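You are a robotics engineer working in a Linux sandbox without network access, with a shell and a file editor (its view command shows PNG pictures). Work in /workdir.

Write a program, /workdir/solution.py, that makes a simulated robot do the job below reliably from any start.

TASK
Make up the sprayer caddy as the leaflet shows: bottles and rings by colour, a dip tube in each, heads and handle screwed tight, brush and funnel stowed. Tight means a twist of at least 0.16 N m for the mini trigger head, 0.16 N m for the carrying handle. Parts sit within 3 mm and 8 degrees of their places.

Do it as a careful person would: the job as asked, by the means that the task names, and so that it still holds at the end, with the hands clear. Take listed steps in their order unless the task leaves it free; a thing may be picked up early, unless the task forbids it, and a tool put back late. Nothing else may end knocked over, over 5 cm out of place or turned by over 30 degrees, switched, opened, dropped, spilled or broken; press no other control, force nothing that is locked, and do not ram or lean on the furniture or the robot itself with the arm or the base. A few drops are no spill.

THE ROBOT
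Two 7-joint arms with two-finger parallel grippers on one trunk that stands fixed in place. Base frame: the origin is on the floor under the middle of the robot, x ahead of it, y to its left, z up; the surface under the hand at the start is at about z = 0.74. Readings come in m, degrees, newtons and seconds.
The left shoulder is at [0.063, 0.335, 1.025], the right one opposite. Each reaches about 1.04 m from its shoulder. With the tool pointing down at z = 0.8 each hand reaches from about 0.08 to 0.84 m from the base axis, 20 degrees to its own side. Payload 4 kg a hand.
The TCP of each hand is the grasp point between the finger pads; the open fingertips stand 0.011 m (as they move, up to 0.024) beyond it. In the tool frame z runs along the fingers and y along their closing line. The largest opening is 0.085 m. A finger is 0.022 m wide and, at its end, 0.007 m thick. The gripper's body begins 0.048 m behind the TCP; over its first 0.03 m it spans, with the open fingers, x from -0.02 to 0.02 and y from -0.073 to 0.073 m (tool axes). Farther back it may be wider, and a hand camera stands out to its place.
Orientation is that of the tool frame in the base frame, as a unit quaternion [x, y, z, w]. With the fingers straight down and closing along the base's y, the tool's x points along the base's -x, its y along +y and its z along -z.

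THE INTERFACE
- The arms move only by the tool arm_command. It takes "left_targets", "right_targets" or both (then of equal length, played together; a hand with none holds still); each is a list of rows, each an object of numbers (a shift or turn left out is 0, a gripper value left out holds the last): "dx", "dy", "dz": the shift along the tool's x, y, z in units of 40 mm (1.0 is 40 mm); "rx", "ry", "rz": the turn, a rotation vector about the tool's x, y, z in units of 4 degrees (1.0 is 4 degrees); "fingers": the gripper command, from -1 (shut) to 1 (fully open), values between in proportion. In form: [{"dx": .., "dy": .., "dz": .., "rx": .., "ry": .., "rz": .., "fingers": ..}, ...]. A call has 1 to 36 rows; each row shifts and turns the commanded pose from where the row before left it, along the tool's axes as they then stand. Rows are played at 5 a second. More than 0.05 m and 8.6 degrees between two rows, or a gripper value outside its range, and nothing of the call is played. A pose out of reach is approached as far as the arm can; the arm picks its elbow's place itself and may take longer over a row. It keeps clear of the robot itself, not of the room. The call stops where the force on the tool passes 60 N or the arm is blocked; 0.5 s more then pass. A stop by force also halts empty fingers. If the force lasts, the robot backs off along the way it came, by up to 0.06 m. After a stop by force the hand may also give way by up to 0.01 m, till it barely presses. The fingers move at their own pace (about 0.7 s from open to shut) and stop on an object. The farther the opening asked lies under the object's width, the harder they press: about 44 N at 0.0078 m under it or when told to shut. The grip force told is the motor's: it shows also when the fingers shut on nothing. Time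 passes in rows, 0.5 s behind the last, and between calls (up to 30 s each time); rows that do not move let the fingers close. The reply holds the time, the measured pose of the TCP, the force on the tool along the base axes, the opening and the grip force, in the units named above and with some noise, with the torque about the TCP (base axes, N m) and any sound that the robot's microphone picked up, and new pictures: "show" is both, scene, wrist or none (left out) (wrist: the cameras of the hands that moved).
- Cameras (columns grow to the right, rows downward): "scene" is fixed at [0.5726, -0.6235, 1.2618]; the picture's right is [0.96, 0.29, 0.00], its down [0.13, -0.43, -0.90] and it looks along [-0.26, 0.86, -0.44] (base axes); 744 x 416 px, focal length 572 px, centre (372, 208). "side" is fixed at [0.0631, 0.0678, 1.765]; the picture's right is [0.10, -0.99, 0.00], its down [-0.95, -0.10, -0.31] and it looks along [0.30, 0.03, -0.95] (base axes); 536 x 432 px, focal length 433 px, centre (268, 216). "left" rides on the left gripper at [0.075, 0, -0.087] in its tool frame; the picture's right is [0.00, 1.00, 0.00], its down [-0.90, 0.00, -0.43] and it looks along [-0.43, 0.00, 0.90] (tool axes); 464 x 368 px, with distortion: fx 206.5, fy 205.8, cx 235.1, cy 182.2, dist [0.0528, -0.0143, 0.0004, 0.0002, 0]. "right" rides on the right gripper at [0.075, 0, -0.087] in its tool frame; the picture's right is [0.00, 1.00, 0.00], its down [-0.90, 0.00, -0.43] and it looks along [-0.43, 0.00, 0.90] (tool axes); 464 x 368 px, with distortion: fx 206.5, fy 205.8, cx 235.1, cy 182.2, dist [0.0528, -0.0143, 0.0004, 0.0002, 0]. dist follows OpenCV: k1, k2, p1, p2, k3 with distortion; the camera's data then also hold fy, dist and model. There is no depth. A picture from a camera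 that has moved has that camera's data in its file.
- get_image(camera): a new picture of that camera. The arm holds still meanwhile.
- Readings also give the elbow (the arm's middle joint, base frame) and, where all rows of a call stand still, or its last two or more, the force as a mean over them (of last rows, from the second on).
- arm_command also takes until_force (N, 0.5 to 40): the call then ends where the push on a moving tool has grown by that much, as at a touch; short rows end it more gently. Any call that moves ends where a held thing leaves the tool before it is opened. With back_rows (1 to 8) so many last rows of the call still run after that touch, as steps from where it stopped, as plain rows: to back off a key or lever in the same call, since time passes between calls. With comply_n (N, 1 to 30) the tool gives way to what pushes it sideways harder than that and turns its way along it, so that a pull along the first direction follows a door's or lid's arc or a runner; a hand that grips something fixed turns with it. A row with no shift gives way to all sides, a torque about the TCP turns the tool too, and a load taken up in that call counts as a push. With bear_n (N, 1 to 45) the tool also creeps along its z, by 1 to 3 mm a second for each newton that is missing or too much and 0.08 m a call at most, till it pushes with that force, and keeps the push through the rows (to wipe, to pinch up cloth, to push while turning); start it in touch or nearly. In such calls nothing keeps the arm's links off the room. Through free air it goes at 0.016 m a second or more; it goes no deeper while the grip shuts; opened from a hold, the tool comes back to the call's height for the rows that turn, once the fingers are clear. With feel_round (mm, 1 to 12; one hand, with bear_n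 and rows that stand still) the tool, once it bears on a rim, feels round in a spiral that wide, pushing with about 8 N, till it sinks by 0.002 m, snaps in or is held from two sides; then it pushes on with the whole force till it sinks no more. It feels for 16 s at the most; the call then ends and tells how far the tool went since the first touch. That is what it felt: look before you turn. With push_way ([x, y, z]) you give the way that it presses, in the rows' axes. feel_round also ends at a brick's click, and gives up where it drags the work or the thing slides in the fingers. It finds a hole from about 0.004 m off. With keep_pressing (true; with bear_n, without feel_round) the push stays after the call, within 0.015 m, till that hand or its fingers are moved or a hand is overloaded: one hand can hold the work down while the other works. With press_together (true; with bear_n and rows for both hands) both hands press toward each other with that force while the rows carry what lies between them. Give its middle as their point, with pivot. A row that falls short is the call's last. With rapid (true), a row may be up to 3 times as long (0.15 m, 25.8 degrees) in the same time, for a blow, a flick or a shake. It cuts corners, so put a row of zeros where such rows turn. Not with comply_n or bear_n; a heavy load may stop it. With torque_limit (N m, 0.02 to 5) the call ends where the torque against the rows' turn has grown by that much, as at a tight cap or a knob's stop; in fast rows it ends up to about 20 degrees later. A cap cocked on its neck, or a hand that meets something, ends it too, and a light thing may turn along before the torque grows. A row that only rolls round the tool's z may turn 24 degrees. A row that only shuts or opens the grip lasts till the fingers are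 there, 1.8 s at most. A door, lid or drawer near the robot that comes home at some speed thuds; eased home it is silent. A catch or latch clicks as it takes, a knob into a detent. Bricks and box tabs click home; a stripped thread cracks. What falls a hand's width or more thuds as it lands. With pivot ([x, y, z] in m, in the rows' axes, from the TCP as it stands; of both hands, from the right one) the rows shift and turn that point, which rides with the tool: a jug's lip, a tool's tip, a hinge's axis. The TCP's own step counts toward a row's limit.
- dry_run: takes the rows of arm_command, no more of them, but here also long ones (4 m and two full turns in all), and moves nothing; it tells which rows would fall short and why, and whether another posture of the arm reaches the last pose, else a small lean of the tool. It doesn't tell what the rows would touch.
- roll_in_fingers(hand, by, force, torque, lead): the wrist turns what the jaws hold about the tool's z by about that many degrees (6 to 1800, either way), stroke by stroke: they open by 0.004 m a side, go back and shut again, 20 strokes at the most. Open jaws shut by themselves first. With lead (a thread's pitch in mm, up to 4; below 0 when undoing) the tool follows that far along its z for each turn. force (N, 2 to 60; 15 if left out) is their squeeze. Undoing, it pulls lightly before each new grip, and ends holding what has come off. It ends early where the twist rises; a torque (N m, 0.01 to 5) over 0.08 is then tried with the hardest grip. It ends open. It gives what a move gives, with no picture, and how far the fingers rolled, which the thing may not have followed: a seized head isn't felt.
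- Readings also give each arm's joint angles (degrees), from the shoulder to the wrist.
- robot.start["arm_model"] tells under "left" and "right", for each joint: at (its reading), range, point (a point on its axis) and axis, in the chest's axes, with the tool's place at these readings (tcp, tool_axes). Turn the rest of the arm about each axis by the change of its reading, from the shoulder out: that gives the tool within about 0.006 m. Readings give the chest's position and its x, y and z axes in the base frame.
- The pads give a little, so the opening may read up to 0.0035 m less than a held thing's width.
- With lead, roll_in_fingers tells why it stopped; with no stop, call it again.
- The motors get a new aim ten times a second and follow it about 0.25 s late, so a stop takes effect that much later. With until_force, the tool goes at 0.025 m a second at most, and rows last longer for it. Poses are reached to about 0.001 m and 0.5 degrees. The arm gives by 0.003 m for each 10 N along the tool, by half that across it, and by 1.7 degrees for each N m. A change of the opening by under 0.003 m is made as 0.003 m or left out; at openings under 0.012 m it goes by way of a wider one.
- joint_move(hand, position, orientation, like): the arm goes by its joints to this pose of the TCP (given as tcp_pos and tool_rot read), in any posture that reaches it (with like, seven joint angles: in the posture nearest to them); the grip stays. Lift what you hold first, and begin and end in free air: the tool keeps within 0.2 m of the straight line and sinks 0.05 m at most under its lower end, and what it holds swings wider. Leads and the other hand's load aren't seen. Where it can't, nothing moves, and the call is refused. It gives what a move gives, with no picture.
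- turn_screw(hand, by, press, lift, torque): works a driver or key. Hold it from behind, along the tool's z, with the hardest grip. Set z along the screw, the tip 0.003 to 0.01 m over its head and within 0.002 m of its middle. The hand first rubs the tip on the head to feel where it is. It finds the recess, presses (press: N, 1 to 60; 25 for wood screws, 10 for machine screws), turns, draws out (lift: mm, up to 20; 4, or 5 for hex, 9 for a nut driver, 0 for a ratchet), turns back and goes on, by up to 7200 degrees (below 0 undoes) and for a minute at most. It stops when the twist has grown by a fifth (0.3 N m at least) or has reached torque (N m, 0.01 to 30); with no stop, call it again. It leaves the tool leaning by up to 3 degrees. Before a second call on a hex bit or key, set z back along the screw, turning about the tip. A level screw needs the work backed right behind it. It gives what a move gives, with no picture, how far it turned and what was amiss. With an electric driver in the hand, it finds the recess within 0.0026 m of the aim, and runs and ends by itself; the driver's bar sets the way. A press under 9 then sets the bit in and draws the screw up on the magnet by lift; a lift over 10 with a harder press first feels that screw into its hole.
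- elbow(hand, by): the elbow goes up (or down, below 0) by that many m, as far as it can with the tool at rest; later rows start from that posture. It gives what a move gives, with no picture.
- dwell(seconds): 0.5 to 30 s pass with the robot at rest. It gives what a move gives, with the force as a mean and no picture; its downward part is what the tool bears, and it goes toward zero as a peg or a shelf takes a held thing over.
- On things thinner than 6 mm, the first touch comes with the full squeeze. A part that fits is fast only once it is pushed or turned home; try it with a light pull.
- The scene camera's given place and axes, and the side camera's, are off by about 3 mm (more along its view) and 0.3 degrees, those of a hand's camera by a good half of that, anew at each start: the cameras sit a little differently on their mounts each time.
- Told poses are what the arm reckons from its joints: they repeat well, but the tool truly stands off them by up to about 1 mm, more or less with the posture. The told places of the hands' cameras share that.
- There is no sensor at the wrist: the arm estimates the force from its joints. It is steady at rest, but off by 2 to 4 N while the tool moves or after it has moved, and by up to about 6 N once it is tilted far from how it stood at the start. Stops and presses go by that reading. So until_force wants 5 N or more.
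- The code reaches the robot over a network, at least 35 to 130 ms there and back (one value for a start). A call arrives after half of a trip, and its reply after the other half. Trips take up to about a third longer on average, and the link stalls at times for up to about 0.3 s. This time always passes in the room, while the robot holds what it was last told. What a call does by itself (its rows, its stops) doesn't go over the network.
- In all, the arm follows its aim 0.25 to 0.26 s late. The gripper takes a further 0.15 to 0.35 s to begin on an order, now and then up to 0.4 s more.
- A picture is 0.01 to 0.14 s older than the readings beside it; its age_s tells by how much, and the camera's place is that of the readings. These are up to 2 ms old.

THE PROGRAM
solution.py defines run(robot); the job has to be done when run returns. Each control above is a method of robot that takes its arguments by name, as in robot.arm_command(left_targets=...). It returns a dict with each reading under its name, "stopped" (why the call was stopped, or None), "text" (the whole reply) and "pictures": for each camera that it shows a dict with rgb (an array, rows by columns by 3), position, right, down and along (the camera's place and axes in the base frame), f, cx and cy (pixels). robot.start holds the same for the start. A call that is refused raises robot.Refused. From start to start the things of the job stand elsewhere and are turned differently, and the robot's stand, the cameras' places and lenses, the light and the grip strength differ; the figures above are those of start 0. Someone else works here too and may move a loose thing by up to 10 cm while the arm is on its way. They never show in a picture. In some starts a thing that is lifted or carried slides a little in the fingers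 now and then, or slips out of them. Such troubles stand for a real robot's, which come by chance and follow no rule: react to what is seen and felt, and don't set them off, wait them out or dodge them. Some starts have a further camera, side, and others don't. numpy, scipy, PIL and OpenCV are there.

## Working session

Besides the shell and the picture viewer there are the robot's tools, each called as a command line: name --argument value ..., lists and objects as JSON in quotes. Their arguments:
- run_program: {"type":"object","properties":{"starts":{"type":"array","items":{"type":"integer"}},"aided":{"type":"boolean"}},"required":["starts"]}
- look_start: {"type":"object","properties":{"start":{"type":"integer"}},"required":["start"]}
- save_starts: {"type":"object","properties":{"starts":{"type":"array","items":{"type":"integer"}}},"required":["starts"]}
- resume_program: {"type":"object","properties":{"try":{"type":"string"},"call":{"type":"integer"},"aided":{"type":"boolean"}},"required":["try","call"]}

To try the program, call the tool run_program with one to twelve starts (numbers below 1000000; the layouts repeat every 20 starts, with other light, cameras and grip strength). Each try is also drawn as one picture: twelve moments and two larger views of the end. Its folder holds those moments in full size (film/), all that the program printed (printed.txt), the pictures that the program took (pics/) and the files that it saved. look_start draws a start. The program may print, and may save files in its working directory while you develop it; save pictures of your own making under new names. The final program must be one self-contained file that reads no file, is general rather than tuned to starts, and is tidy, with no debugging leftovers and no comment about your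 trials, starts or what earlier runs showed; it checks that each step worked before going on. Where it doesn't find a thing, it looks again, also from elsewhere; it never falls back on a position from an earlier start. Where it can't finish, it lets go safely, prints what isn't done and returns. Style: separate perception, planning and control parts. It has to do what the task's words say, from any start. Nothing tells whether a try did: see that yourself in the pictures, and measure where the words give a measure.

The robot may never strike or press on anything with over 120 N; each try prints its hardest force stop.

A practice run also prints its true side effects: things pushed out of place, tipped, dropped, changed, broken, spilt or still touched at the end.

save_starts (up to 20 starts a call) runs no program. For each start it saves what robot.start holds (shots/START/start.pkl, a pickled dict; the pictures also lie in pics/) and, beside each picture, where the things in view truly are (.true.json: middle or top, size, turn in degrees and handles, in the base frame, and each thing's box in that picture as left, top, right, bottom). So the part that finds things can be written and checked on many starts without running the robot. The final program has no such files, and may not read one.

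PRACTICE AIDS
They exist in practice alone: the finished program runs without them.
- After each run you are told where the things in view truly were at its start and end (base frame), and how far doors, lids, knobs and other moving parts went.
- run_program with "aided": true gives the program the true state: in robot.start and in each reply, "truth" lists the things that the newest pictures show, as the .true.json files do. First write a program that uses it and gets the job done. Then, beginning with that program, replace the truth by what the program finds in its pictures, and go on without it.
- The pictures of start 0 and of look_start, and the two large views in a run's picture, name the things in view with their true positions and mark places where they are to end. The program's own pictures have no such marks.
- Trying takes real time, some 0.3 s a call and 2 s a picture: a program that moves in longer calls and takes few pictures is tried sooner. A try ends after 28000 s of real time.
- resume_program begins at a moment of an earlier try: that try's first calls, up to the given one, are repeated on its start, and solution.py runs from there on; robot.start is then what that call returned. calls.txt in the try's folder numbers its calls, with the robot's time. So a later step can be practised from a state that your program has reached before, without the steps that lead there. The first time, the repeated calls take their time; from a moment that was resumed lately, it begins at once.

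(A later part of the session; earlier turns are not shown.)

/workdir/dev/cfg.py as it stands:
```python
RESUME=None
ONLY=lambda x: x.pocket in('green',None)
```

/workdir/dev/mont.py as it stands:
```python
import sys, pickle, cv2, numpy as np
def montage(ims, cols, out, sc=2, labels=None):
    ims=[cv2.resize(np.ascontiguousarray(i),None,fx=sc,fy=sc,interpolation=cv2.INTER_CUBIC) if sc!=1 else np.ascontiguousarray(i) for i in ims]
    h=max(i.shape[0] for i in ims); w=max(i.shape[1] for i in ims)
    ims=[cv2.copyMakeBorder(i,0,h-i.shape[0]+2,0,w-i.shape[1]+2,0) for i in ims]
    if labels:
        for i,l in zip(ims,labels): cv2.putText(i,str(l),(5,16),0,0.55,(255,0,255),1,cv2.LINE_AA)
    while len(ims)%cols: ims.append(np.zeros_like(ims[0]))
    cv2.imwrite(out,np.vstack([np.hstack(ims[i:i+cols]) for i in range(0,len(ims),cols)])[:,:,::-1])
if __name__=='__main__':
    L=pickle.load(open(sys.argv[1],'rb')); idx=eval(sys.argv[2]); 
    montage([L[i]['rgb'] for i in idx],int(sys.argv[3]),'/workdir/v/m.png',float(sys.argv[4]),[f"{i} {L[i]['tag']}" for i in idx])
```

```bash
cd /workdir && cat src/f3_skills.py src/g_job.py dev/h.py
```

```text
# ======================================================================================
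# Control: taking, passing, fitting and tightening parts
# ======================================================================================

SQUEEZE = 0.008         # how far under a part's width the fingers are told to close
TOUCH = 7.0             # the push, in newtons, that counts as having arrived on something
TIGHT = 0.4             # the twist reading, in N m, to which threads are tightened; it has an error of up to 0.15
LEAD = 3 * MM           # of the threads, for each turn


class Moved(Exception):
    """Something is not where it was when the step was planned."""


def aligned(place, seat, turns):
    """The seat, spun about its axis as near to a part's present pose as the part's symmetry allows."""
    R = swing(place[:3, 2], seat[:3, 2]) @ place[:3, :3]
    if turns:
        R = turn(Z, wrap(heading(seat[:3, 0]) - heading(R[:, 0]), 360 / turns)) @ R
    return pose(seat[:3, 3], R)


def tap_offsets(first_way):
    """Sideways shifts at which to try for a mouth, outward from the aim."""
    rings = ((0, 1), (0.8 * MM, 6), (1.55 * MM, 12))
    return [radius * turn(Z, 360 * (k // 2) / count + 180 * (k % 2)) @ first_way for radius, count in rings for k in range(count)]


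class Hands:
    """The skills. Each one checks its result and raises Trouble or Moved where it falls short."""

    def __init__(self, body, scene, pilot):
        self.body, self.scene, self.pilot = body, scene, pilot
        self.grasp = None       # with which the part is held

    def planner(self, part, least_room=1.5 * MM):
        return Planner(self.body.arms, self.scene.things, self.scene.wall,
                       {hand: self.body.joints(hand) for hand in HANDS}, part, least_room)

    def held(self, part):
        """The grasp as it is now, after what the pictures showed."""
        return Grasp(invert(part.pose), self.grasp.width, self.grasp.cost, self.grasp.final)

    def review(self, views, focus, reach=0.05):
        gone = self.scene.review(views, focus, reach) if views else []
        if gone:
            raise Moved(", ".join(thing.name for thing in gone))

    def close_on(self, hand, grasp):
        self.body.grip(hand, grasp.width - SQUEEZE)
        return self.body.holds(hand) and -5 * MM < self.body.opening(hand) - grasp.width < 3 * MM

    def measure(self, part, views, sure):
        if not self.scene.measure_load(part, views, sure).credible:
            raise Trouble(f"the {part.name} is not in the hand as it should be")

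    def take(self, part, stop, least_room):
        hand, spin = stop.hand, invert(part.pose) @ stop.place
        self.pilot.park(OTHER[hand])
        self.body.grip(hand, stop.opening)
        views = self.pilot.overlook(hand, stop.backed_off, stop.tool[:3, 3])
        self.review(views, part.centre)
        for _ in range(3):
            stop.place = part.pose @ spin
            self.pilot.travel(hand, stop.backed_off)
            views.append(self.pilot.look(hand))
            self.review(views, part.centre)
            if difference(part, stop.place, part.pose) < 4 * MM:
                break
        stop.place = part.pose @ spin
        if not self.planner(part, least_room - 1.2 * MM).complete(stop, stop.rise, [stop.way]):
            raise Moved(part.name)
        if abs(self.body.opening(hand) - stop.opening) > 2 * MM:
            self.body.grip(hand, stop.opening)
        self.pilot.creep(hand, stop.backed_off)
        self.body.move(hand, stop.tool, step=0.005, until_force=TOUCH)
        if gap(self.body.tool(hand), stop.tool) > 2.5 * MM or not self.close_on(hand, stop.grasp):
            self.let_go(hand, stop.opening)
            raise Trouble(f"the {hand} hand did not get hold of the {part.name}")
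        self.grasp = stop.grasp
        part.pose, part.hand = invert(self.body.tool(hand)) @ stop.place, hand
        part.pose[1, 3] = invert(stop.grasp.tool)[1, 3]
        self.pilot.creep(hand, stop.lifted, stop.clear)
        self.measure(part, [self.pilot.look(hand)], 0.8)

    def let_go(self, hand, opening, distance=BACK_OFF):
        self.body.grip(hand, opening)
        self.pilot.creep(hand, advanced(self.body.tool(hand), -distance))

    def hand_over(self, part, meeting):
        giver, taker, grasp = part.hand, meeting.taker, meeting.grasp
        self.pilot.park(taker)
        self.pilot.travel(giver, meeting.place @ invert(part.pose))
        self.body.grip(taker, grasp.width + 0.014)
        tool = meeting.place @ grasp.tool
        afar = self.pilot.look_from(taker, [tool @ pose([-aside, 0, -back]) for aside in (0.06, 0.03, 0) for back in (0.07, 0.09)])
        views = [afar] if afar else []
        self.pilot.travel(taker, advanced(tool, -BACK_OFF))
        sighting = self.scene.measure_offered(part, views + [self.pilot.look(taker)])
        self.pilot.check_load(giver)
        if not sighting.credible:
            raise Trouble(f"the {taker} hand does not see the {part.name} where it is held out")
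        place = self.body.tool(giver) @ sighting.thing.pose
        tool = place @ grasp.tool
        self.pilot.creep(taker, advanced(tool, -BACK_OFF))
        self.pilot.creep(taker, tool)
        if not self.close_on(taker, grasp):
            self.let_go(taker, grasp.width + 0.014)
            raise Trouble(f"the {taker} hand did not get hold of the {part.name}")
        part.pose, part.hand = invert(grasp.tool), taker
        opening, self.grasp = self.grasp.width + 0.014, grasp
        self.let_go(giver, opening, BACK_OFF + 0.02)
        self.pilot.park(giver)
        self.measure(part, [self.pilot.look(taker)], 1.0)

    def set_down(self, part, stop):
        hand = stop.hand
        self.pilot.park(OTHER[hand])
        self.review(self.pilot.overlook(hand, stop.clear, stop.place[:3, 3]), stop.place[:3, 3])
        self.pilot.travel(hand, stop.clear)
        self.measure(part, [self.pilot.look(hand)], 0.8)
        tool = stop.place @ invert(part.pose)
        self.pilot.creep(hand, shifted(tool, 6 * MM * Z))
        self.body.move(hand, shifted(tool, -4 * MM * Z), step=1.2 * MM, until_force=TOUCH)
        self.pilot.check_load(hand)
        part.pose, part.hand = stop.place, None
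        self.let_go(hand, stop.opening)

    def line_up(self, part, slot, stop):
        """Brings the part to just over its slot's mouth; returns the tool pose at which it will be in."""
        hand, mouth = stop.hand, self.scene.seat(slot)[:3, 3] + slot.fit.depth * Z
        self.pilot.park(OTHER[hand])
        views = self.pilot.overlook(hand, stop.clear, mouth)
        self.review(views, self.scene.one("caddy").centre, 0)

        def aim():
            seat = shifted(self.scene.aim(slot, views), slot.fit.slide * Z)
            stop.place = aligned(stop.place, seat, 4 * (slot.kind == "bottle"))
            stop.grasp = self.held(part)

        aim()
        self.pilot.travel(hand, stop.clear)
        self.pilot.creep(hand, shifted(stop.lifted, 2 * MM * Z))
        for _ in range(3):
            views.append(self.pilot.look(hand))
            before = stop.tool
            self.review(views, self.scene.one("caddy").centre, 0)
            self.measure(part, views[-1:], 0.7)
            aim()
            if gap(before, stop.tool) < 2.5 * MM and turn_between(before, stop.tool) < 2:
                break
            self.pilot.creep(hand, stop.lifted)

    def press_in(self, part, slot, stop):
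        """Lowers the part into its slot, tapping round the mouth where it does not go in at once."""
        hand, fit = stop.hand, slot.fit
        height = fit.depth - fit.slide + 3 * MM
        beyond = 0 if fit.slide else -3 * MM
        for offset in tap_offsets(unit(stop.tool[:3, 0] * [1, 1, 0])):
            def at(level):
                return shifted(stop.tool, offset + level * Z)

            self.body.move(hand, at(height), until_force=GUARD)
            levels = [height]
            while levels[-1] > beyond:
                slow = levels[-1] > height - 8 * MM or levels[-1] < 9 * MM
                levels.append(max(beyond, levels[-1] - (1.3 * MM if slow else 4 * MM)))
            self.body.play(hand, [at(level) for level in levels], until_force=TOUCH)
            self.pilot.check_load(hand)
            height = self.body.tool(hand)[2, 3] - stop.tool[2, 3]
            if height < 3 * MM:
                return
            height += 2 * MM
            self.body.move(hand, shifted(self.body.tool(hand), 2 * MM * Z))
        self.pilot.creep(hand, stop.lifted, stop.clear)
        raise Trouble(f"the {slot.name} does not go in")

    def fit(self, part, slot, stop):
        hand = stop.hand
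        self.line_up(part, slot, stop)
        self.press_in(part, slot, stop)
        self.scene.put_in(slot, part, self.body.tool(hand) @ part.pose)
        if slot.fit.thread:
            self.tighten(slot, hand, stop.place[:3, 3])
        slot.done = True
        self.let_go(hand, stop.opening)

    def free_turn(self, hand, axis_point, way, most):
        """How far the hand can turn about an upright axis: anticlockwise from above (way 1) or clockwise (way -1)."""
        arm, space, tool = self.body.arms[hand], self.pilot.space(hand), self.body.tool(hand)
        q, free = self.body.joints(hand), 0
        while free < most:
            postures = arm.follow(q, [turned(tool, Z, way * (free + more), axis_point) for more in (5, 10)])
            if (postures is None or arm.margin(postures[-1]) < min(0, arm.margin(q))
                    or space.elbow_room(postures[-1:])[0] < min(0.012, space.elbow_room(q[None])[0])):
                break
            q, free = postures[-1], free + 10
        return min(free, most)

    def wind(self, hand, axis_point, degrees, step, **options):
        """Turns the hand clockwise along the thread; returns the angle turned and whether it went all the way."""
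        tool = self.body.tool(hand)
        angles = np.linspace(0, degrees, 1 + int(np.ceil(degrees / step)))[1:]
        poses = [shifted(turned(tool, Z, -angle, axis_point), -LEAD * angle / 360 * Z) for angle in angles]
        whole = self.body.play(hand, poses, still=2, **options)
        return (heading(tool[:3, 0]) - heading(self.body.tool(hand)[:3, 0]) + 10) % 360 - 10, whole

    def regrip(self, hand, axis_point):
        """Opens wide, goes back by half a turn and grips again. Returns the twist reading of the free hand."""
        if self.free_turn(hand, axis_point, 1, 180) < 180:
            raise Trouble(f"the {hand} hand cannot turn back for a new grip")
        self.body.grip(hand, WIDEST)
        tool = self.body.tool(hand)
        tool = pose([*axis_point[:2], tool[2, 3]], swing(tool[:3, 2], -Z) @ tool[:3, :3])
        self.body.move(hand, tool)
        if not self.body.play(hand, [turned(tool, Z, angle, axis_point) for angle in np.linspace(0, 180, 11)[1:]], still=2):
            raise Trouble(f"the {hand} hand met something while it turned back")
        idle = self.body.twist(hand)
        if not self.close_on(hand, self.grasp):
            raise Trouble(f"the {hand} hand lost its grip")
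        return idle

    def tighten(self, slot, hand, axis_point):
        """Screws the slot's part down, stroke by stroke, until the twist stays high."""
        idle, total, high = [self.body.twist(hand)], 0.0, 0
        while high < 2:
            if total > 1500:
                raise Trouble(f"the {slot.name} does not get tight")
            free = self.free_turn(hand, axis_point, -1, 290)
            if free < 20:
                idle.append(self.regrip(hand, axis_point))
                continue
            twist = self.body.twist(hand) - np.mean(idle)
            if twist > 0.2:
                angle, _ = self.wind(hand, axis_point, 2 if high else 6, 3, bear_n=18)
            else:
                angle, _ = self.wind(hand, axis_point, free, 7.5, bear_n=12, torque_limit=0.35)
            total += angle
            slot.spin -= angle
            high = high + 1 if self.body.twist(hand) - np.mean(idle) > TIGHT else 0
# ======================================================================================
# The job
# ======================================================================================

class Job:
    """Fills the caddy's slots in the leaflet's order."""

    PATIENCE = 6        # failures after which a slot is given up

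    def __init__(self, robot):
        self.body = Body(robot)
        self.scene = Scene(self.nearest_wall())
        self.pilot = Pilot(self.body, self.scene)
        self.hands = Hands(self.body, self.scene, self.pilot)

    def nearest_wall(self):
        """The wall on the left can be no nearer than the left arm stands at the start."""
        hand = carry(self.body.tool("left"), whole_hand(WIDEST).corners)[:, 1].max()
        arm = self.body.arms["left"].balls(self.body.joints("left"))[0][:, 1].max() + Arm.GIRTH
        return max(hand, arm, self.body.arms["left"].shoulder[1] + 0.12) + 5 * MM

    def wanted(self, kind, colour):
        """How many things of a kind and colour the job needs but has not found."""
        needed = sum((slot.kind, slot.colour) == (kind, colour) and not slot.part for slot in self.scene.slots)
        return (needed if kind in FITS else 1) - len(self.scene.loose(kind, colour))

    def find_all(self, views, kind, colour=None, **where):
        while self.wanted(kind, colour) > 0 and self.scene.find(views, kind, colour, **where):
            pass
        return self.wanted(kind, colour) <= 0

    def survey(self):
        scene = self.scene
        fixed = [self.body.view(camera, picture) for camera, picture in self.body.robot.start["pictures"].items()
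                 if camera not in HANDS]
        views = self.pilot.scan_table()
        for hand in HANDS:
            own = [view for view in views if view.hand == hand]
            error = self.body.calibrate(hand, sorted(own, key=lambda view: view.pose[2, 2])[:2])
            for view in own:
                view.pose = view.pose @ error
        scene.wall = find_wall(views) or scene.wall
        unseen = scene.things.pop()
        self.find_all(views, "caddy")
        self.find_all(views + fixed, "leaflet", area=np.array([[0.65, -0.15], [1.0, 0.45]]))
        for kind in ("rack", "board"):
            self.find_all(views, kind)
        for kind, colour in itertools.product(("bottle", "ring"), POCKETS):
            self.find_all(views + fixed * (kind == "bottle"), kind, colour)
        for kind in ("handle", "tube", "brush"):
            self.find_all(views, kind)
        board = scene.one("board")
        views = [view for view in views if view.hand == "right"]
        if board:
            along = board.pose[:3, 0] * np.sign(board.pose[0, 0])
            views += self.pilot.scan("right", [(*(board.centre + offset * along)[:2], 0.9, FACING) for offset in (0.06, -0.06, -0.17)])
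        self.find_all(views, "funnel")
        if board:
            self.find_all(views, "head", area=np.clip(board.centre[:2] + [[-0.28, -0.14], [0.28, 0.14]], *scene.area()))

    def hunt(self, kind, colour):
        """Looks for things that are missing: first round where they were last, then all over the table."""
        scene = self.scene
        for old in [thing for thing in scene.last_seen if (thing.kind, thing.colour) == (kind, colour)]:
            if self.find_all(self.pilot.scan_round(old.centre), kind, colour, area=scene.area(old.centre, 0.16)):
                return True
        return self.find_all(self.pilot.scan_table(), kind, colour)

    def catch_up(self):
        """Looks for what has gone from its place, so that the hands can keep clear of it."""
        for old in list(self.scene.last_seen):
            if self.wanted(old.kind, old.colour) > 0:
                self.hunt(old.kind, old.colour)
        self.scene.last_seen = []

    def choose(self, slots):
        """The slot, part and plan to go on with, and the least room that the plan leaves."""
        for least_room, detours in ((1.5 * MM, False), (1.5 * MM, True), (0.3 * MM, True), (-1 * MM, True)):
            best = Plan(), None, None
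            for slot in slots if slots[0].colour else slots[:1]:
                for part in self.scene.loose(slot.kind, slot.colour):
                    plan = self.hands.planner(part, least_room).plan(slot, self.scene.seat(slot), detours=detours)
                    best = min(best, (plan, slot, part), key=lambda option: option[0].cost)
                    if best[0].cost < (2.3 if part.pose[2, 2] < 0.9 else 0.8):
                        return *best, least_room
            if best[0].start:
                return *best, least_room
        raise Trouble(f"no way to take and fit the {slots[0].name}")

    def carry_on(self, slot, part):
        """Takes a held part one step nearer to its slot."""
        for least_room in (1.5 * MM, 0.0):
            step = self.hands.planner(part, least_room).plan(slot, self.scene.seat(slot), self.hands.held(part)).step
            if isinstance(step, Meeting):
                return self.hands.hand_over(part, step)
            if step:
                return self.hands.fit(part, slot, step) if step.in_slot else self.hands.set_down(part, step)
        raise Trouble(f"no way to bring the {part.name} to its place")

    def recover(self):
        """Sorts out what the hands hold after a step that failed."""
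        for hand in HANDS:
            part = self.scene.load(hand)
            self.body.rest(hand)
            if part and not self.body.holds(hand):
                part.pose, part.hand = self.body.tool(hand) @ part.pose, None
                self.scene.lose(part)

    def fill(self, kind):
        slot = None
        while slots := [slot for slot in self.scene.slots if slot.kind == kind and not slot.done and slot.failures < self.PATIENCE]:
            part = self.scene.load("left") or self.scene.load("right")
            slot = slot if part else min(slots, key=lambda slot: slot.failures)
            try:
                self.catch_up()
                if part:
                    self.carry_on(slot, part)
                    continue
                if not self.scene.loose(kind, slot.colour):
                    self.hunt(kind, slot.colour)
                plan, slot, part, least_room = self.choose(slots)
                self.hands.take(part, plan.start, least_room)
            except Moved as moved:
                print(f"Not where it was: {moved}.")
                slot.failures += 0.5
            except Trouble as trouble:
                print(f"Trouble: {trouble}.")
                slot.failures += 1
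                self.recover()

    def run(self):
        self.survey()
        for kind in FITS:
            self.fill(kind)
        for hand in HANDS:
            self.pilot.park(hand)
        undone = [slot.name for slot in self.scene.slots if not slot.done]
        print("Not done: " + ", ".join(undone) + "." if undone else "The caddy is made up.")


def run(robot):
    cv2.setNumThreads(1)
    Job(robot).run()
# ---- development harness ----
import sys,time,pickle,os,traceback,builtins,resource
np.set_printoptions(precision=4,suppress=True,linewidth=200,legacy='1.25')
exec(open('/workdir/dev/cfg.py').read())
D=dict(calls=0,pics=0,t=0,job=None,truth=[],n=0); LOG=open('log.txt','w',buffering=1); VIEWS=open('views.pkl','wb'); T0=time.time()
def log(*a): builtins.print(f"{D['t']:.0f}s c{D['calls']} u{time.process_time():.0f}",*a,file=LOG)
SHORT=[]
def print(*a): log('PRINT',*a); SHORT.append(f"{D['t']:.0f}s "+' '.join(map(str,a)))
class Proxy:
    def __init__(s,r): s.r=r; s.start=r.start; s.Refused=r.Refused
    def __getattr__(s,n):
        def f(**k):
            try: r=getattr(s.r,n)(**k)
            except s.Refused as e: log('REFUSED',n,str(e)[:200]); raise
            finally: D['calls']+=1
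            D['t']=r.get('time_s',D['t'])
            if r.get('truth'): t=r['truth']; D['truth']=t['things'] if isinstance(t,dict) else t
            if n=='get_image': D['pics']+=1
            else:
                h=k.get('hand') or ('left' if 'left_targets' in k else 'right'); rows=k.get(h+'_targets',[])
                extra=[l[:160] for l in r['text'].split('\n') if not l.startswith(('left_','right_','chest','time_s')) and not any(w in l for w in('joints allow','stops so far','hardest press of'))]
                log('   .',n[:5],h[0],len(rows),{a:b for a,b in k.items() if a in('until_force','bear_n','torque_limit')} or '',np.array(r[h+'_tcp_pos']),'F',r[h+'_force'],'Mz',r[h+'_torque'][2],'w',r[h+'_opening'],r[h+'_grasp_force'],'q',np.round(r[h+'_joint angles']).astype(int),*extra)
            return r
        return f
def dump_things(): return [(t.kind,t.pose.copy(),t.colour,t.hand) for t in D['job'].scene.things]
def picture(tag,view,things,others):
    os.makedirs('ov',exist_ok=True); t=things[0]; c=carry(view.placed(t),t.shape.centre); u,d=view.project(c); r=max(28,min(200,1.5*t.shape.radius*view.focal[0]/max(d,.03))); k=300/(2*r)
    im=cv2.warpAffine(view.rgb,np.array([[k,0,150-k*u[0]],[0,k,150-k*u[1]]]),(300,300),flags=cv2.INTER_CUBIC)
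    for t in things:
        for p in visible_edges(view,t,others,step=max(1.5,5/k))[1]: cv2.circle(im,tuple(np.round(((p-u)*k+150)*16).astype(int)),12,(255,0,255),-1,cv2.LINE_AA,4)
    D['n']+=1; cv2.putText(im,f"{D['n']} {tag}",(3,14),0,.45,(255,255,0),1); cv2.imwrite(f"ov/{D['n']:03d}.jpg",im[...,::-1]); return f"ov{D['n']}"
def wrap_method(cls,name,after=None,before=None):
    f=getattr(cls,name)
    def g(self,*a,**k):
        b=before(self,*a,**k) if before else None
        r=f(self,*a,**k)
        if after: after(self,r,b,*a,**k)
        return r
    setattr(cls,name,g)
def dp(A,B): return f"d{((B[:3,3]-A[:3,3])*1000).round(1)} r{np.degrees(rotation_vector(B[:3,:3]@A[:3,:3].T)).round(1)}"
def terr(thing,P):
    c=carry(P,thing.shape.centre); k=[t for t in D['truth'] if thing.kind in t['name'] and (not thing.colour or thing.colour in t['name'])]
    k=min(k,key=lambda t:np.linalg.norm(np.array(t['centre'])-c),default=None)
    return '' if k is None or np.linalg.norm(k['centre']-c)>.05 else f"truth-est {((k['centre']-c)*1000).round(1)} tilt {k.get('tilt')}"
def sg(s): return f"m{s.match:.2f} s{s.support:.2f}"
def _view(self,r,b,camera,pic):
    r.index=D['pics']; pickle.dump((r.index,camera,{k:v for k,v in pic.items() if k!='rgb'},cv2.imencode('.png',r.rgb)[1],self.mounts.get(camera,np.eye(4)),r.tools,r.openings,r.table_colour,dump_things() if D['job'] else []),VIEWS); VIEWS.flush()
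wrap_method(Body,'view',_view)
wrap_method(Body,'calibrate',lambda s,r,b,h,v:log('calib',h,(r[:3,3]*1000).round(2)))
_search=search
def search(views,known,kind,*a,**k):
    r=_search(views,known,kind,*a,**k); v=min(views,key=lambda v:np.linalg.norm(v.project(r.thing.centre)[0]-[232,150])+1e3*(v.hand is None))
    log('search',r.thing.name,sg(r),r.credible,r.thing.centre,f'tilt {angle_between(r.thing.pose[:3,2],Z):.0f}',terr(r.thing,r.thing.pose),picture('find '+sg(r),v,[r.thing],known)); return r
_examine=examine
def examine(*a,**k): D['last']=r=_examine(*a,**k); return r
_polish=polish
def polish(*a,**k): D['last']=r=_polish(*a,**k); return r
wrap_method(Scene,'recheck',lambda s,r,b,t,v:log(' recheck',t.name,r,sg(D['last']),dp(b,t.pose),terr(t,t.pose),f'v{v[-1].index}',picture('re '+sg(D['last']),v[-1],[t],s.things) if (not r or t is D.get('target')) else ''),lambda s,t,v:t.pose.copy())
wrap_method(Scene,'measure_load',lambda s,r,b,t,v,sure:log(' load',t.name,sg(r),dp(b,r.thing.pose),(t.pose[:3,3]*1000).round(1),terr(t,v[-1].placed(t)),f'v{v[-1].index}',picture('load '+sg(r),v[-1],[r.thing],s.others(t))),lambda s,t,v,sure:t.pose.copy())
wrap_method(Scene,'measure_offered',lambda s,r,b,t,v:log(' offered',t.name,sg(r),dp(t.pose,r.thing.pose),f'v{v[-1].index}',picture('offer '+sg(r),v[-1],[r.thing],s.others(t))))
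wrap_method(Scene,'aim',lambda s,r,b,slot,v:log(' aim',r[:3,3],dp(s.seat(slot),r),v and picture('aim',v[-1],[x.part for x in s.slots[::-1] if x.pocket==slot.pocket and x.part and slot.kind in ON_BOTTLE] or [s.one('caddy')],s.things)))
def sd(st): return f"{st.hand} tilt {angle_between(st.tool[:3,2],-Z):.0f} w{st.grasp.width/MM:.0f} at {st.tool[:3,3]} cost {st.cost:.2f} open {st.opening:.3f} rise {st.rise:.3f}"
wrap_method(Hands,'take',None,lambda s,p,st,lr:(D.update(target=p),log('TAKE',p.name,sd(st),lr)))
wrap_method(Hands,'hand_over',None,lambda s,p,m:log('HANDOVER',p.name,m.taker,m.place[:3,3],f'{m.cost:.2f}'))
wrap_method(Hands,'set_down',None,lambda s,p,st:log('SETDOWN',p.name,sd(st)))
wrap_method(Hands,'fit',lambda s,r,b,p,slot,st:(log('DONE',slot.name),checkpoint()),lambda s,p,slot,st:log('FIT',slot.name,sd(st)))
wrap_method(Hands,'press_in',lambda s,r,b,p,slot,st:log(' in:',slot.kind,'calls',D['calls']-b,dp(st.tool,s.body.tool(st.hand)),'seat',st.place[:3,3]),lambda *a:D['calls'])
wrap_method(Hands,'tighten',lambda s,r,b,slot,*a:log(' tight',slot.kind,f'turned {b-slot.spin:.0f} spin {wrap(slot.spin):.0f}'),lambda s,slot,*a:slot.spin)
wrap_method(Hands,'wind',lambda s,r,b,h,*a,**k:log(f'  wind {r[0]:.1f} {r[1]} twist {s.body.twist(h)}'))
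wrap_method(Job,'hunt',lambda s,r,b,*a:log('HUNT',*a,r))
def checkpoint():
    j=D['job']; sc=j.scene; os.makedirs('cp',exist_ok=True)
    pickle.dump(dict(things=dump_things(),slots=[(sc.things.index(x.part) if x.part else None,x.spin,x.done) for x in sc.slots],wall=sc.wall,mounts=j.body.mounts,colours=j.body.table_colours,start={k:v for k,v in D['start'].items() if k not in('pictures','truth')},calls=D['calls']),open(f"cp/{D['calls']}.pkl",'wb')); log('CHECKPOINT',D['calls'])
wrap_method(Job,'survey',lambda s,r,b:(log('SURVEYED wall',s.scene.wall,len(s.scene.things)),checkpoint()))
def run(robot):
    cv2.setNumThreads(1); p=Proxy(robot); D['start']=robot.start; cp=None
    if RESUME:
        cp=pickle.load(open(f'/workdir/runs/{RESUME[0]}/cp/{RESUME[1]}.pkl','rb')); D['start']=p.start=cp['start']; D['calls']=cp['calls']
    try:
        D['job']=j=Job(p)
        if cp:
            j.body.rest('left'); sc=j.scene; sc.wall=cp['wall']; sc.things=[make(k,P,c) for k,P,c,h in cp['things']]; j.body.mounts=cp['mounts']; j.body.table_colours=cp['colours']; j.survey=lambda:None
            for x,(i,spin,done) in zip(sc.slots,cp['slots']): x.part=None if i is None else sc.things[i]; x.spin=spin; x.done=done
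        for x in j.scene.slots:
            if not ONLY(x): x.failures=99
        if 'setup' in globals(): setup(j)
        j.run()
    except Exception: log(traceback.format_exc()); SHORT.append(traceback.format_exc()[-900:])
    builtins.print('\n'.join(SHORT[-14:]),f"\nsim {D['t']:.0f} cpu {time.process_time():.0f} real {time.time()-T0:.0f} calls {D['calls']} mem {resource.getrusage(0).ru_maxrss//1024}")
```

```bash
cd /workdir && cat dev/lg.sh dev/ov.py dev/dv.py && grep -n "ring" runs/019_start2/log.txt | cut -c1-260 | head -30; sed -n '/TAKE green ring/,/DONE ring/p' runs/019_start2/log.txt | cut -c1-200
```

```text
#!/bin/bash
# lg.sh RUN [pattern]: the log without the single calls
grep -v '    \. ' /workdir/runs/$1*/log.txt | grep -E "${2:-.}" | cut -c1-${3:-190}
import sys,glob,cv2,numpy as np
# ov.py RUN numbers... [RUN numbers...] -> v/m.png
ims=[]
for a in sys.argv[1:]:
    if '_' in a: d=sorted(glob.glob(f'/workdir/runs/{a}'))[0]; continue
    lo,hi=(a.split('-')*2)[:2] if '-' not in a else a.split('-')
    ims+=[cv2.imread(f) for n in range(int(lo),int(hi)+1) for f in glob.glob(f'{d}/ov/{n:03d}.jpg')]
n=min(6,len(ims)); ims+=[ims[0]*0]*(-len(ims)%n)
im=np.vstack([np.hstack(ims[i:i+n]) for i in range(0,len(ims),n)])
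if len(ims)>12: im=cv2.resize(im,None,fx=.8,fy=.8,interpolation=cv2.INTER_AREA)
cv2.imwrite('/workdir/v/m.png',im)
"""development helpers for perception"""
import os; os.environ["OMP_NUM_THREADS"]=os.environ["OPENBLAS_NUM_THREADS"]="1"
import sys,pickle,glob,time,os
sys.path.insert(0,'/workdir/dev')
for f in [f[9:] for f in sorted(glob.glob('/workdir/src/*.py'))]: exec(compile(open('/workdir/'+f).read(),'/workdir/'+f,'exec'))
from mont import montage
np.set_printoptions(precision=3,suppress=True,linewidth=170)
def load(r):
    if isinstance(r,int): r=f"01{6+r//10}_start{r}/"[:-1]; return pickle.load(open(f"/workdir/runs/{r}/log.pkl","rb"))
    return pickle.load(open(sorted(glob.glob(f"/workdir/runs/{r}*/log.pkl"))[0],"rb"))
def mkview(p,mount=None):
    st=p['state']; tools={h:pose(st[h+'_tcp_pos'],Rotation.from_quat(st[h+'_tool_rot']).as_matrix()) for h in('left','right')}
    return View(p,np.eye(4) if mount is None else mount,p['cam'] if p['cam'] in tools else None,tools,{h:st[h+'_opening'] for h in tools})
def overlay(view,things,others=(),sc=3,around=None,half=None,size=None):
    im=cv2.resize(view.rgb,None,fx=sc,fy=sc,interpolation=cv2.INTER_CUBIC); allp=[]
    for t in things:
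        _,px,_,_,_=visible_edges(view,t,list(things)+list(others),step=1.5); allp.append(px)
        for u in px: cv2.circle(im,tuple(np.round(((u+.5)*sc-.5)*16).astype(int)),10,(255,0,255),-1,cv2.LINE_AA,4)
    if around is not None:
        c,d=view.project(np.array(around)); r=half*view.focal[0]/d*sc; c=(c+.5)*sc-.5; k=size/(2*r)
        im=cv2.warpAffine(im,np.array([[k,0,size/2-k*c[0]],[0,k,size/2-k*c[1]]]),(size,size),flags=cv2.INTER_AREA if k<1 else cv2.INTER_LINEAR)
    return im
def closeup(view,thing,others=(),size=300,pad=1.15):
    c=carry(view.placed(thing),thing.shape.centre); half=thing.shape.radius*pad
    d=view.project(c)[1]; sc=max(1,min(8,int(np.ceil(size/(2*half*view.focal[0]/max(d,.02))))))
    return overlay(view,[thing],others,sc,c,half,size)
def truths(L):
    T={}
    for p in L:
        t=p['start'].get('truth') if p['tag']=='start' else p.get('truth')
        t=(t['things'] if isinstance(t,dict) else t) or []
        for k in t: T[(k['name'],tuple(k['centre']))]=k
    return list(T.values())
def calib(views):
    h=views[0].hand
    th=Thing('fingers',pads_shape(views[0].openings[h]),np.eye(4),hand=h)
    u=Unknown(th,2.0,0.02,pivot=[0.075,0,-0.087]); fit_edges([u],views,blurs=(4,3,2,1.3,.9,.7))
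    C=invert(views[0].tools[h])@views[0].pose
    return invert(C)@invert(th.pose)@C,u
def true_things(L):
    out=[]
    for k in truths(L):
        n=k['name']; c=n.split()[0]
        if k['tilt']>3: continue
        T=pose([*k['centre'][:2],k['foot_top_z'][0]],turn(Z,k['yaw']))
        if 'caddy' in n: out.append(Thing('caddy',SH('caddy'),T))
        elif 'bottle' in n: out.append(Thing('bottle',SH('bottle',c),T,c))
        elif 'ring' in n: out.append(Thing('ring',SH('ring',c),T,c))
        elif 'tube' in n: out.append(Thing('tube',SH('tube'),T))
        elif 'brush' in n: out.append(Thing('brush',SH('brush'),T))
        elif 'funnel' in n: out.append(Thing('funnel',SH('funnel'),T))
    return out
@lru_cache(maxsize=None)
def SH(k,*a): return shape_of(k,*a)
def st(L,c):
    S=L[0]['start']
    if c not in S['pictures']: return None
    p=dict(S['pictures'][c]); p['cam']=c; p['state']=S; return mkview(p)
def survey_views(s,idx=(1,2,3,4,5,6,12,13),fixed=True):
    L=load(s); M={'left':calib([mkview(L[i]) for i in (3,5)])[0],'right':calib([mkview(L[i]) for i in (4,12)])[0]}
    V=[mkview(L[i],M[L[i]['cam']]) for i in idx]
    return L,V,[v for v in (st(L,'scene'),st(L,'side')) if v],M
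31:42s c28 u11 search green ring m0.77 s0.87 True [0.3383 0.1896 0.7449] tilt 0 truth-est [ 1.7  0.4 -0.9] tilt 0 ov9
32:42s c28 u12 search yellow ring m0.72 s0.83 True [0.3384 0.0612 0.7445] tilt 0 truth-est [ 1.6  0.8 -0.5] tilt 0 ov10
33:42s c28 u12 search red ring m0.72 s0.88 True [0.3668 0.351  0.7446] tilt 0 truth-est [ 1.2  1.  -0.6] tilt 0 ov11
34:42s c28 u12 search blue ring m0.73 s0.85 True [0.3903 0.1249 0.7439] tilt 0 truth-est [0.7 1.1 0.1] tilt 0 ov12
84:124s c63 u30 TAKE green ring right tilt 0 w33 at [0.3383 0.1896 0.7653] cost 0.14 open 0.047 rise 0.016 0.0015
90:135s c68 u30  recheck green ring True m0.71 s0.92 d[1.8 0.7 0. ] r[-0.   0.  -0.8] truth-est [-0.1 -0.3 -0.5] tilt 0 v17 ov25
94:142s c71 u30  recheck green ring True m0.82 s0.93 d[-0.  -0.1  0. ] r[ 0.  -0.   2.5] truth-est [-0.1 -0.2 -0.5] tilt 0 v18 ov26
100:150s c77 u30  load green ring m0.35 s0.82 d[-0.5  0.1  1. ] r[-0.1 -0.4 -0. ] [-0.5  0.1 26.3] truth-est [0.3 0.4 1.5] tilt 1 v19 ov27
101:150s c77 u30 FIT ring at the green pocket right tilt 0 w33 at [0.5259 0.0833 0.8503] cost 0.00 open 0.047 rise 0.029
112:158s c85 u31  load green ring m0.27 s0.79 d[-0.7  0.1  1. ] r[ 0.  -1.3 -0. ] [-1.2  0.2 27.3] truth-est [0.5 0.1 2.2] tilt 1 v21 ov29
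122:171s c93 u31  in: ring calls 8 d[-0.4  0.3 -1.3] r[-0.3  0.2 -0.1] seat [0.5276 0.0832 0.824 ]
125:174s c95 u31 DONE ring at the green pocket
124s c63 u30 TAKE green ring right tilt 0 w33 at [0.3383 0.1896 0.7653] cost 0.14 open 0.047 rise 0.016 0.0015
129s c64 u30    . arm_c l 21  [0.5601 0.3442 1.4206] F [1.9, -0.5, 1.3] Mz -0.13 w 0.0559 0.0 q [-2  0  2 56 -3 74  3]
131s c65 u30    . arm_c r 1  [ 0.5586 -0.3425  1.4222] F [-0.5, -0.1, -0.4] Mz -0.13 w 0.0473 0.1 q [ 9  0 12 56 -2 74  3]
134s c66 u30    . joint r 0  [0.2802 0.1416 0.8911] F [-0.1, 0.7, 0.4] Mz 0.03 w 0.0473 0.1 q [ 64  37  -1  84   1  59 -26]
135s c67 u30    . arm_c r 2  [0.2808 0.1415 0.8914] F [0.0, 0.3, 0.3] Mz 0.04 w 0.0473 0.1 q [ 64  36  -2  84   1  59 -26]
135s c68 u30  recheck red bottle True m0.17 s0.77 d[2.3 1.2 0. ] r[ 0.   0.  -0.8] truth-est [-1.4 -0.8 -0.5] tilt 0 v17 
135s c68 u30  recheck green ring True m0.71 s0.92 d[1.8 0.7 0. ] r[-0.   0.  -0.8] truth-est [-0.1 -0.3 -0.5] tilt 0 v17 ov25
140s c69 u30    . arm_c r 12 {'until_force': 12.0} [0.3398 0.1901 0.8105] F [-0.3, -1.0, 0.2] Mz 0.09 w 0.0473 0.1 q [ 61  51  -1  72   1  57 -23]
142s c70 u30    . arm_c r 2  [0.3398 0.1907 0.8099] F [0.1, -1.0, 0.3] Mz -0.02 w 0.0473 0.0 q [ 61  51  -1  72   1  57 -23]
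142s c71 u30  recheck red bottle True m0.30 s0.61 d[-0.2 -0.6  0. ] r[-0. -0. -0.] truth-est [-1.3 -0.2 -0.5] tilt 0 v18 
142s c71 u30  recheck green ring True m0.82 s0.93 d[-0.  -0.1  0. ] r[ 0.  -0.   2.5] truth-est [-0.1 -0.2 -0.5] tilt 0 v18 ov26
143s c72 u30    . arm_c r 1 {'until_force': 12.0} [0.3397 0.1899 0.8102] F [0.0, -1.3, 0.3] Mz -0.07 w 0.0473 0.0 q [ 61  51  -2  72   2  57 -21]
145s c73 u30    . arm_c r 9 {'until_force': 7.0} [0.3402 0.1902 0.7649] F [-0.6, -0.5, 1.0] Mz 0.1 w 0.0473 0.2 q [ 60  55  -2  73   2  52 -21]
146s c74 u30    . arm_c r 1  [0.3404 0.1902 0.7653] F [-0.5, -1.4, 1.0] Mz 0.0 w 0.0329 30.7 q [ 60  55  -2  73   2  52 -21]
149s c75 u30    . arm_c r 5 {'until_force': 12.0} [0.3402 0.1903 0.8022] F [-1.2, -0.5, -0.7] Mz -0.22 w 0.0329 30.1 q [ 61  51  -2  73   2  55 -21]
150s c76 u30    . arm_c r 2  [0.34   0.1899 0.8013] F [-1.1, -0.5, -0.7] Mz -0.23 w 0.0329 30.8 q [ 61  51  -2  73   2  55 -21]
150s c77 u30  load green ring m0.35 s0.82 d[-0.5  0.1  1. ] r[-0.1 -0.4 -0. ] [-0.5  0.1 26.3] truth-est [0.3 0.4 1.5] tilt 1 v19 ov27
150s c77 u30 FIT ring at the green pocket right tilt 0 w33 at [0.5259 0.0833 0.8503] cost 0.00 open 0.047 rise 0.029
151s c78 u30    . arm_c r 4  [0.34   0.1901 0.8966] F [-0.9, 0.0, -2.8] Mz -0.03 w 0.0329 30.7 q [ 60  45  -2  67   2  68 -21]
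153s c79 u30    . arm_c r 5  [0.4573 0.0506 0.9199] F [-0.1, -1.8, 0.4] Mz -0.1 w 0.0329 30.6 q [ 45  38   3  75  -2  67 -16]
154s c80 u30    . arm_c r 2  [0.4577 0.051  0.9195] F [0.8, -1.6, 0.2] Mz -0.01 w 0.0329 30.7 q [ 45  39   3  75  -2  67 -16]
154s c81 u30  recheck caddy True m0.01 s0.85 d[1.4 0.2 0. ] r[-0.  -0.   0.3] truth-est [-0.6  0.2  0. ] tilt 0 v20 
154s c81 u30  recheck head True m-0.28 s0.71 d[ 2.2 -1.6 -0.7] r[-0.7 -1.  -0.1]  v20 
154s c81 u30  aim [0.5278 0.0832 0.824 ] d[0.7 0.1 0. ] r[0. 0. 0.] ov28
155s c82 u30    . arm_c r 2  [0.5285 0.0835 0.8994] F [-0.8, 0.0, -1.1] Mz -0.03 w 0.0329 30.7 q [ 42  50   3  56  -3  74 -14]
157s c83 u30    . arm_c r 2 {'until_force': 12.0} [0.5284 0.0834 0.8811] F [-1.0, -0.4, 0.8] Mz 0.11 w 0.0329 30.2 q [ 42  51   3  58  -3  71 -14]
158s c84 u30    . arm_c r 2  [0.5285 0.0834 0.8816] F [-1.0, -0.6, 0.6] Mz 0.13 w 0.0329 30.8 q [ 42  51   3  58  -3  71 -14]
158s c85 u30  recheck caddy True m0.47 s0.86 d[0.1 0.1 0. ] r[ 0.  0. -0.] truth-est [-0.7  0.2  0. ] tilt 0 v21 
158s c85 u31  load green ring m0.27 s0.79 d[-0.7  0.1  1. ] r[ 0.  -1.3 -0. ] [-1.2  0.2 27.3] truth-est [0.5 0.1 2.2] tilt 1 v21 ov29
158s c85 u31  aim [0.5276 0.0832 0.824 ] d[ 0.5 -0.   0. ] r[0. 0. 0.] ov30
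159s c86 u31    . arm_c r 1 {'until_force': 12.0} [0.5274 0.0828 0.8778] F [-1.0, -1.5, -0.2] Mz 0.08 w 0.0329 30.4 q [ 43  50   3  61  -2  68 -14]
161s c87 u31    . arm_c r 20 {'until_force': 7.0} [0.5293 0.0841 0.8716] F [-0.5, -1.6, -0.4] Mz 0.07 w 0.0329 30.4 q [ 43  51   3  60  -3  68 -14] stopped in row 10 (right hand): the force on the too
162s c88 u31    . arm_c r 1  [0.5281 0.0844 0.874 ] F [0.4, -1.8, -1.4] Mz 0.03 w 0.0329 30.3 q [ 43  50   3  60  -3  69 -14]
163s c89 u31    . arm_c r 1 {'until_force': 12.0} [0.5295 0.083  0.8736] F [-0.5, -1.4, -1.4] Mz -0.02 w 0.0329 31.2 q [ 42  50   3  60  -3  69 -14]
165s c90 u31    . arm_c r 17 {'until_force': 7.0} [0.5299 0.085  0.8718] F [-1.0, -1.6, 0.3] Mz -0.05 w 0.0329 30.4 q [ 43  51   3  60  -2  68 -14] stopped in row 8 (right hand): the force on the tool
166s c91 u31    . arm_c r 1  [0.5294 0.0844 0.874 ] F [-1.0, -1.9, -0.6] Mz -0.06 w 0.0329 30.3 q [ 43  50   3  60  -2  68 -14]
167s c92 u31    . arm_c r 1 {'until_force': 12.0} [0.5274 0.0831 0.8741] F [-0.8, -1.6, 0.0] Mz -0.02 w 0.0329 30.4 q [ 43  50   3  61  -2  68 -14]
171s c93 u31    . arm_c r 17 {'until_force': 7.0} [0.5278 0.0838 0.85  ] F [-1.7, -0.8, 3.6] Mz 0.05 w 0.0329 29.9 q [ 43  52   3  61  -2  66 -14]
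171s c93 u31  in: ring calls 8 d[-0.4  0.3 -1.3] r[-0.3  0.2 -0.1] seat [0.5276 0.0832 0.824 ]
172s c94 u31    . arm_c r 1  [0.5276 0.0831 0.8475] F [-2.1, 0.0, 0.2] Mz -0.04 w 0.0468 0.0 q [ 43  52   3  62  -2  66 -14]
174s c95 u31    . arm_c r 5 {'until_force': 12.0} [0.5269 0.0826 0.8925] F [-1.9, -1.5, 0.6] Mz -0.21 w 0.0468 0.1 q [ 43  49   3  59  -2  71 -14]
174s c95 u31 DONE ring at the green pocket
```

```bash
cd /workdir && python3 dev/ov.py 019_start2 25-30 && python3 - <<'E'
import cv2
im=cv2.imread('/workdir/v/m.png'); import numpy as np
h=im.shape[0]; im=np.vstack([im[:,:900],im[:,900:]]); cv2.imwrite('/workdir/v/m.png',cv2.resize(im,None,fx=1.5,fy=1.5,interpolation=cv2.INTER_CUBIC))
E
sed -n '/TAKE head/,$p' runs/019_start2/log.txt | cut -c1-220 | head -70
```

```text
217s c119 u34 TAKE head right tilt 5 w18 at [ 0.4623 -0.0306  0.801 ] cost 0.10 open 0.032 rise 0.024 0.0015
218s c120 u34    . arm_c r 1  [0.5357 0.0773 0.9189] F [-1.2, 0.9, -0.2] Mz -0.07 w 0.0329 0.0 q [ 39  53  12  47 -21  86 -63]
222s c121 u34    . arm_c r 17  [ 0.4646 -0.0992  0.8953] F [-1.1, -0.7, -1.2] Mz -0.04 w 0.0329 0.1 q [ 18  29 -14 100   6  48  56]
223s c122 u34    . arm_c r 2  [ 0.4649 -0.0989  0.8953] F [-1.1, -0.5, -1.2] Mz 0.03 w 0.0329 0.0 q [ 18  29 -14 100   6  48  56]
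223s c123 u34  recheck board True m0.13 s0.75 d[2.7 1.3 0. ] r[-0.   0.   0.1]  v27 
223s c123 u34  recheck head True m0.12 s0.83 d[ 2.2  0.1 -2.7] r[-6.7 -2.3  2.4]  v27 ov37
223s c123 u34  recheck head True m-0.24 s0.76 d[1.4 1.7 0. ] r[ 0.  -0.   1.1]  v27 
223s c123 u34  recheck head True m0.03 s0.69 d[ 0.9 -4.5 -5.7] r[-9.7 -5.1  4.7]  v27 
228s c124 u34    . arm_c r 10 {'until_force': 12.0} [ 0.459  -0.0224  0.842 ] F [-0.3, -1.1, -1.1] Mz 0.01 w 0.0329 0.1 q [35 38 -9 94 14 47 41]
229s c125 u34    . arm_c r 2  [ 0.4593 -0.0224  0.8427] F [-0.2, -0.8, -1.1] Mz 0.01 w 0.0329 0.1 q [35 38 -9 94 14 47 41]
229s c126 u34  recheck board True m0.35 s0.80 d[-0.3  0.   0. ] r[ 0.  -0.  -0.1]  v28 
229s c126 u34  recheck head True m-0.02 s0.72 d[-2.7  2.2  5.9] r[ 2.1  4.8 -0.4]  v28 ov38
229s c126 u34  recheck head True m-0.19 s0.70 d[-1.1 -0.3  0. ] r[ 0.   0.  -0.1]  v28 
229s c126 u35  recheck head True m-0.04 s0.68 d[-3.4  0.9  3. ] r[ 1.4  7.2 -1.3]  v28 
231s c127 u35    . arm_c r 1 {'until_force': 12.0} [ 0.4637 -0.0247  0.8496] F [0.1, -0.2, 0.2] Mz -0.22 w 0.0329 0.2 q [ 29  39 -12  90  10  52  47]
232s c128 u35    . arm_c r 2  [ 0.4635 -0.0245  0.85  ] F [0.2, 0.1, -0.3] Mz -0.27 w 0.0329 0.1 q [ 30  39 -12  90  10  52  47]
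232s c129 u35  recheck board True m0.41 s0.82 d[-0.  0.  0.] r[ 0. -0.  0.]  v29 
232s c129 u35  recheck head True m0.00 s0.70 d[-0.   0.1  0. ] r[ 0. -0.  0.]  v29 ov39
232s c129 u35  recheck head True m-0.19 s0.70 d[0.  0.1 0. ] r[0. 0. 0.]  v29 
232s c129 u35  recheck head True m-0.03 s0.69 d[ 0.1 -0.2  0. ] r[-0.  -0.   0.1]  v29 
233s c130 u35    . arm_c r 1 {'until_force': 12.0} [ 0.4644 -0.0238  0.8491] F [0.5, -0.4, 0.2] Mz -0.02 w 0.0329 0.0 q [ 29  39 -12  90  10  52  47]
236s c131 u35    . arm_c r 9 {'until_force': 7.0} [ 0.4647 -0.0235  0.8041] F [0.1, 0.6, 1.6] Mz 0.02 w 0.0329 0.0 q [ 30  43 -12  92  11  46  46]
238s c132 u35    . arm_c r 1  [ 0.4646 -0.0238  0.8038] F [-0.2, 0.3, 1.5] Mz -0.02 w 0.018 23.4 q [ 30  43 -12  92  11  46  46]
240s c133 u35    . arm_c r 6 {'until_force': 12.0} [ 0.4643 -0.0241  0.8487] F [1.6, -1.4, 0.1] Mz -0.14 w 0.018 23.5 q [ 29  39 -13  90  10  52  47]
241s c134 u35    . arm_c r 2  [ 0.464  -0.0242  0.8482] F [1.5, -1.2, 0.2] Mz -0.13 w 0.018 23.3 q [ 29  39 -13  90  10  52  47]
241s c135 u35  load head m-0.22 s0.83 d[-0.4  0.4 -0.2] r[-0.1  1.6  0.1] [-0.6  0.4 52.6]  v30 ov40
241s c135 u35 FIT head at the green pocket right tilt 2 w18 at [0.5245 0.0827 0.8946] cost 0.00 open 0.032 rise 0.025
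243s c136 u36    . arm_c r 3  [ 0.4639 -0.0241  0.9234] F [-2.7, -0.2, -1.3] Mz 0.0 w 0.018 23.3 q [ 28  34 -14  84   9  63  48]
248s c137 u36    . joint r 0  [0.6037 0.0773 0.9591] F [-1.6, -0.8, -2.3] Mz 0.0 w 0.018 22.8 q [ 37  59  -2  26   3  94 138]
249s c138 u36    . arm_c r 2  [0.6037 0.0773 0.9595] F [-1.6, -0.8, -2.2] Mz 0.01 w 0.018 23.3 q [ 37  59  -2  26   3  94 138]
249s c139 u36  recheck caddy True m0.37 s0.69 d[-0.6  1.4  0. ] r[-0. -0.  0.] truth-est [ 0.5 -0.9  0. ] tilt 0 v31 
249s c139 u36  recheck head True m-0.21 s0.71 d[0.4 7.4 2.8] r[15.  -1.7 -1.5]  v31 
249s c139 u36  aim [0.5266 0.0843 0.842 ] d[0.6 0.1 0. ] r[0. 0. 0.] ov41
250s c140 u36    . arm_c r 2  [0.5245 0.0837 0.9401] F [1.3, -1.0, -0.9] Mz -0.14 w 0.018 23.4 q [ 42  47  -1  54   2  78 133]
252s c141 u36    . arm_c r 2 {'until_force': 12.0} [0.5243 0.0844 0.9207] F [-1.3, -0.8, -1.1] Mz 0.15 w 0.018 23.0 q [ 42  48  -1  56   2  76 134]
253s c142 u36    . arm_c r 2  [0.5244 0.0844 0.9212] F [-1.3, -0.7, -1.2] Mz 0.15 w 0.018 23.5 q [ 42  48  -1  56   2  76 134]
253s c143 u36  recheck caddy True m0.39 s0.71 d[-0.1 -0.   0. ] r[0. 0. 0.] truth-est [ 0.6 -0.9  0. ] tilt 0 v32 
253s c143 u36  load head m-0.13 s0.74 d[0.  0.4 0.4] r[-0.2  0.6 -0. ] [-0.6  0.7 53. ]  v32 ov42
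253s c143 u36  aim [0.5266 0.0843 0.842 ] d[0.7 0.  0. ] r[0. 0. 0.] ov43
254s c144 u36    . arm_c r 1 {'until_force': 12.0} [0.5244 0.0838 0.9175] F [-1.1, -0.8, -1.1] Mz -0.07 w 0.018 23.0 q [ 42  48  -1  58   3  73 132]
258s c145 u36    . arm_c r 19 {'until_force': 7.0} [0.5241 0.0846 0.9012] F [-0.6, -1.3, 1.3] Mz -0.07 w 0.018 23.5 q [ 42  48  -1  59   3  71 132] stopped in row 15 (right hand): the force on the tool changed by as much
259s c146 u36    . arm_c r 1  [0.524  0.0847 0.9032] F [0.1, -0.4, 0.1] Mz -0.07 w 0.018 23.3 q [ 42  48  -1  59   3  71 132]
259s c147 u36    . arm_c r 1 {'until_force': 12.0} [0.5236 0.0832 0.9024] F [0.1, -0.4, -0.4] Mz -0.12 w 0.018 23.5 q [ 42  49  -1  58   3  72 132]
262s c148 u36    . arm_c r 10 {'until_force': 7.0} [0.5231 0.0848 0.8959] F [-1.9, -1.7, 4.3] Mz -0.04 w 0.018 22.9 q [ 42  49  -1  59   3  71 132]
262s c148 u36  in: head calls 5 d[-0.9  0.8  0.9] r[ 0.2  0.1 -0.1] seat [0.5266 0.0843 0.842 ]
270s c149 u36    . arm_c r 36 {'bear_n': 12, 'torque_limit': 0.35} [0.5279 0.0803 0.8926] F [-1.8, -1.0, 13.3] Mz -0.04 w 0.018 23.6 q [  60   54   47   62  -39   77 -110]
272s c150 u36    . arm_c r 5 {'bear_n': 12, 'torque_limit': 0.35} [0.5268 0.0802 0.8925] F [-1.1, -0.9, 12.4] Mz -0.08 w 0.018 23.1 q [  62   54   51   63  -42   77 -131]
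272s c150 u36   wind 289.7 True twist -0.08
273s c151 u36    . arm_c r 6 {'bear_n': 12, 'torque_limit': 0.35} [0.525  0.0815 0.8923] F [0.8, 0.6, 10.4] Mz -0.07 w 0.018 23.9 q [  65   56   57   63  -45   79 -160]
273s c151 u36   wind 29.8 True twist -0.07
276s c152 u36    . arm_c r 1  [0.525  0.0816 0.8924] F [1.0, 0.2, -0.3] Mz -0.06 w 0.0852 0.1 q [  65   56   56   63  -45   79 -160]
276s c153 u36    . arm_c r 1  [0.5253 0.0833 0.8846] F [-0.5, -1.8, 0.4] Mz 0.06 w 0.0852 0.1 q [  63   58   56   59  -45   82 -161]
276s c153 u36 REFUSED arm_command row 1 steps farther than a row can; nothing moved
276s c154 u36 Traceback (most recent call last):
  File "solution.py", line 2597, in run
    j.run()
    ~~~~~^^
  File "solution.py", line 2499, in run
    self.fill(kind)
    ~~~~~~~~~^^^^^^
  File "solution.py", line 2482, in fill
    self.carry_on(slot, part)
    ~~~~~~~~~~~~~^^^^^^^^^^^^
  File "solution.py", line 2462, in carry_on
    return self.hands.fit(part, slot, step) if step.in_slot else self.hands.set_down(part, step)
           ~~~~~~~~~~~~~~^^^^^^^^^^^^^^^^^^
  File "solution.py", line 2546, in g
    r=f(self,*a,**k)
  File "solution.py", line 2307, in fit
    self.tighten(slot, hand, stop.place[:3, 3])
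```

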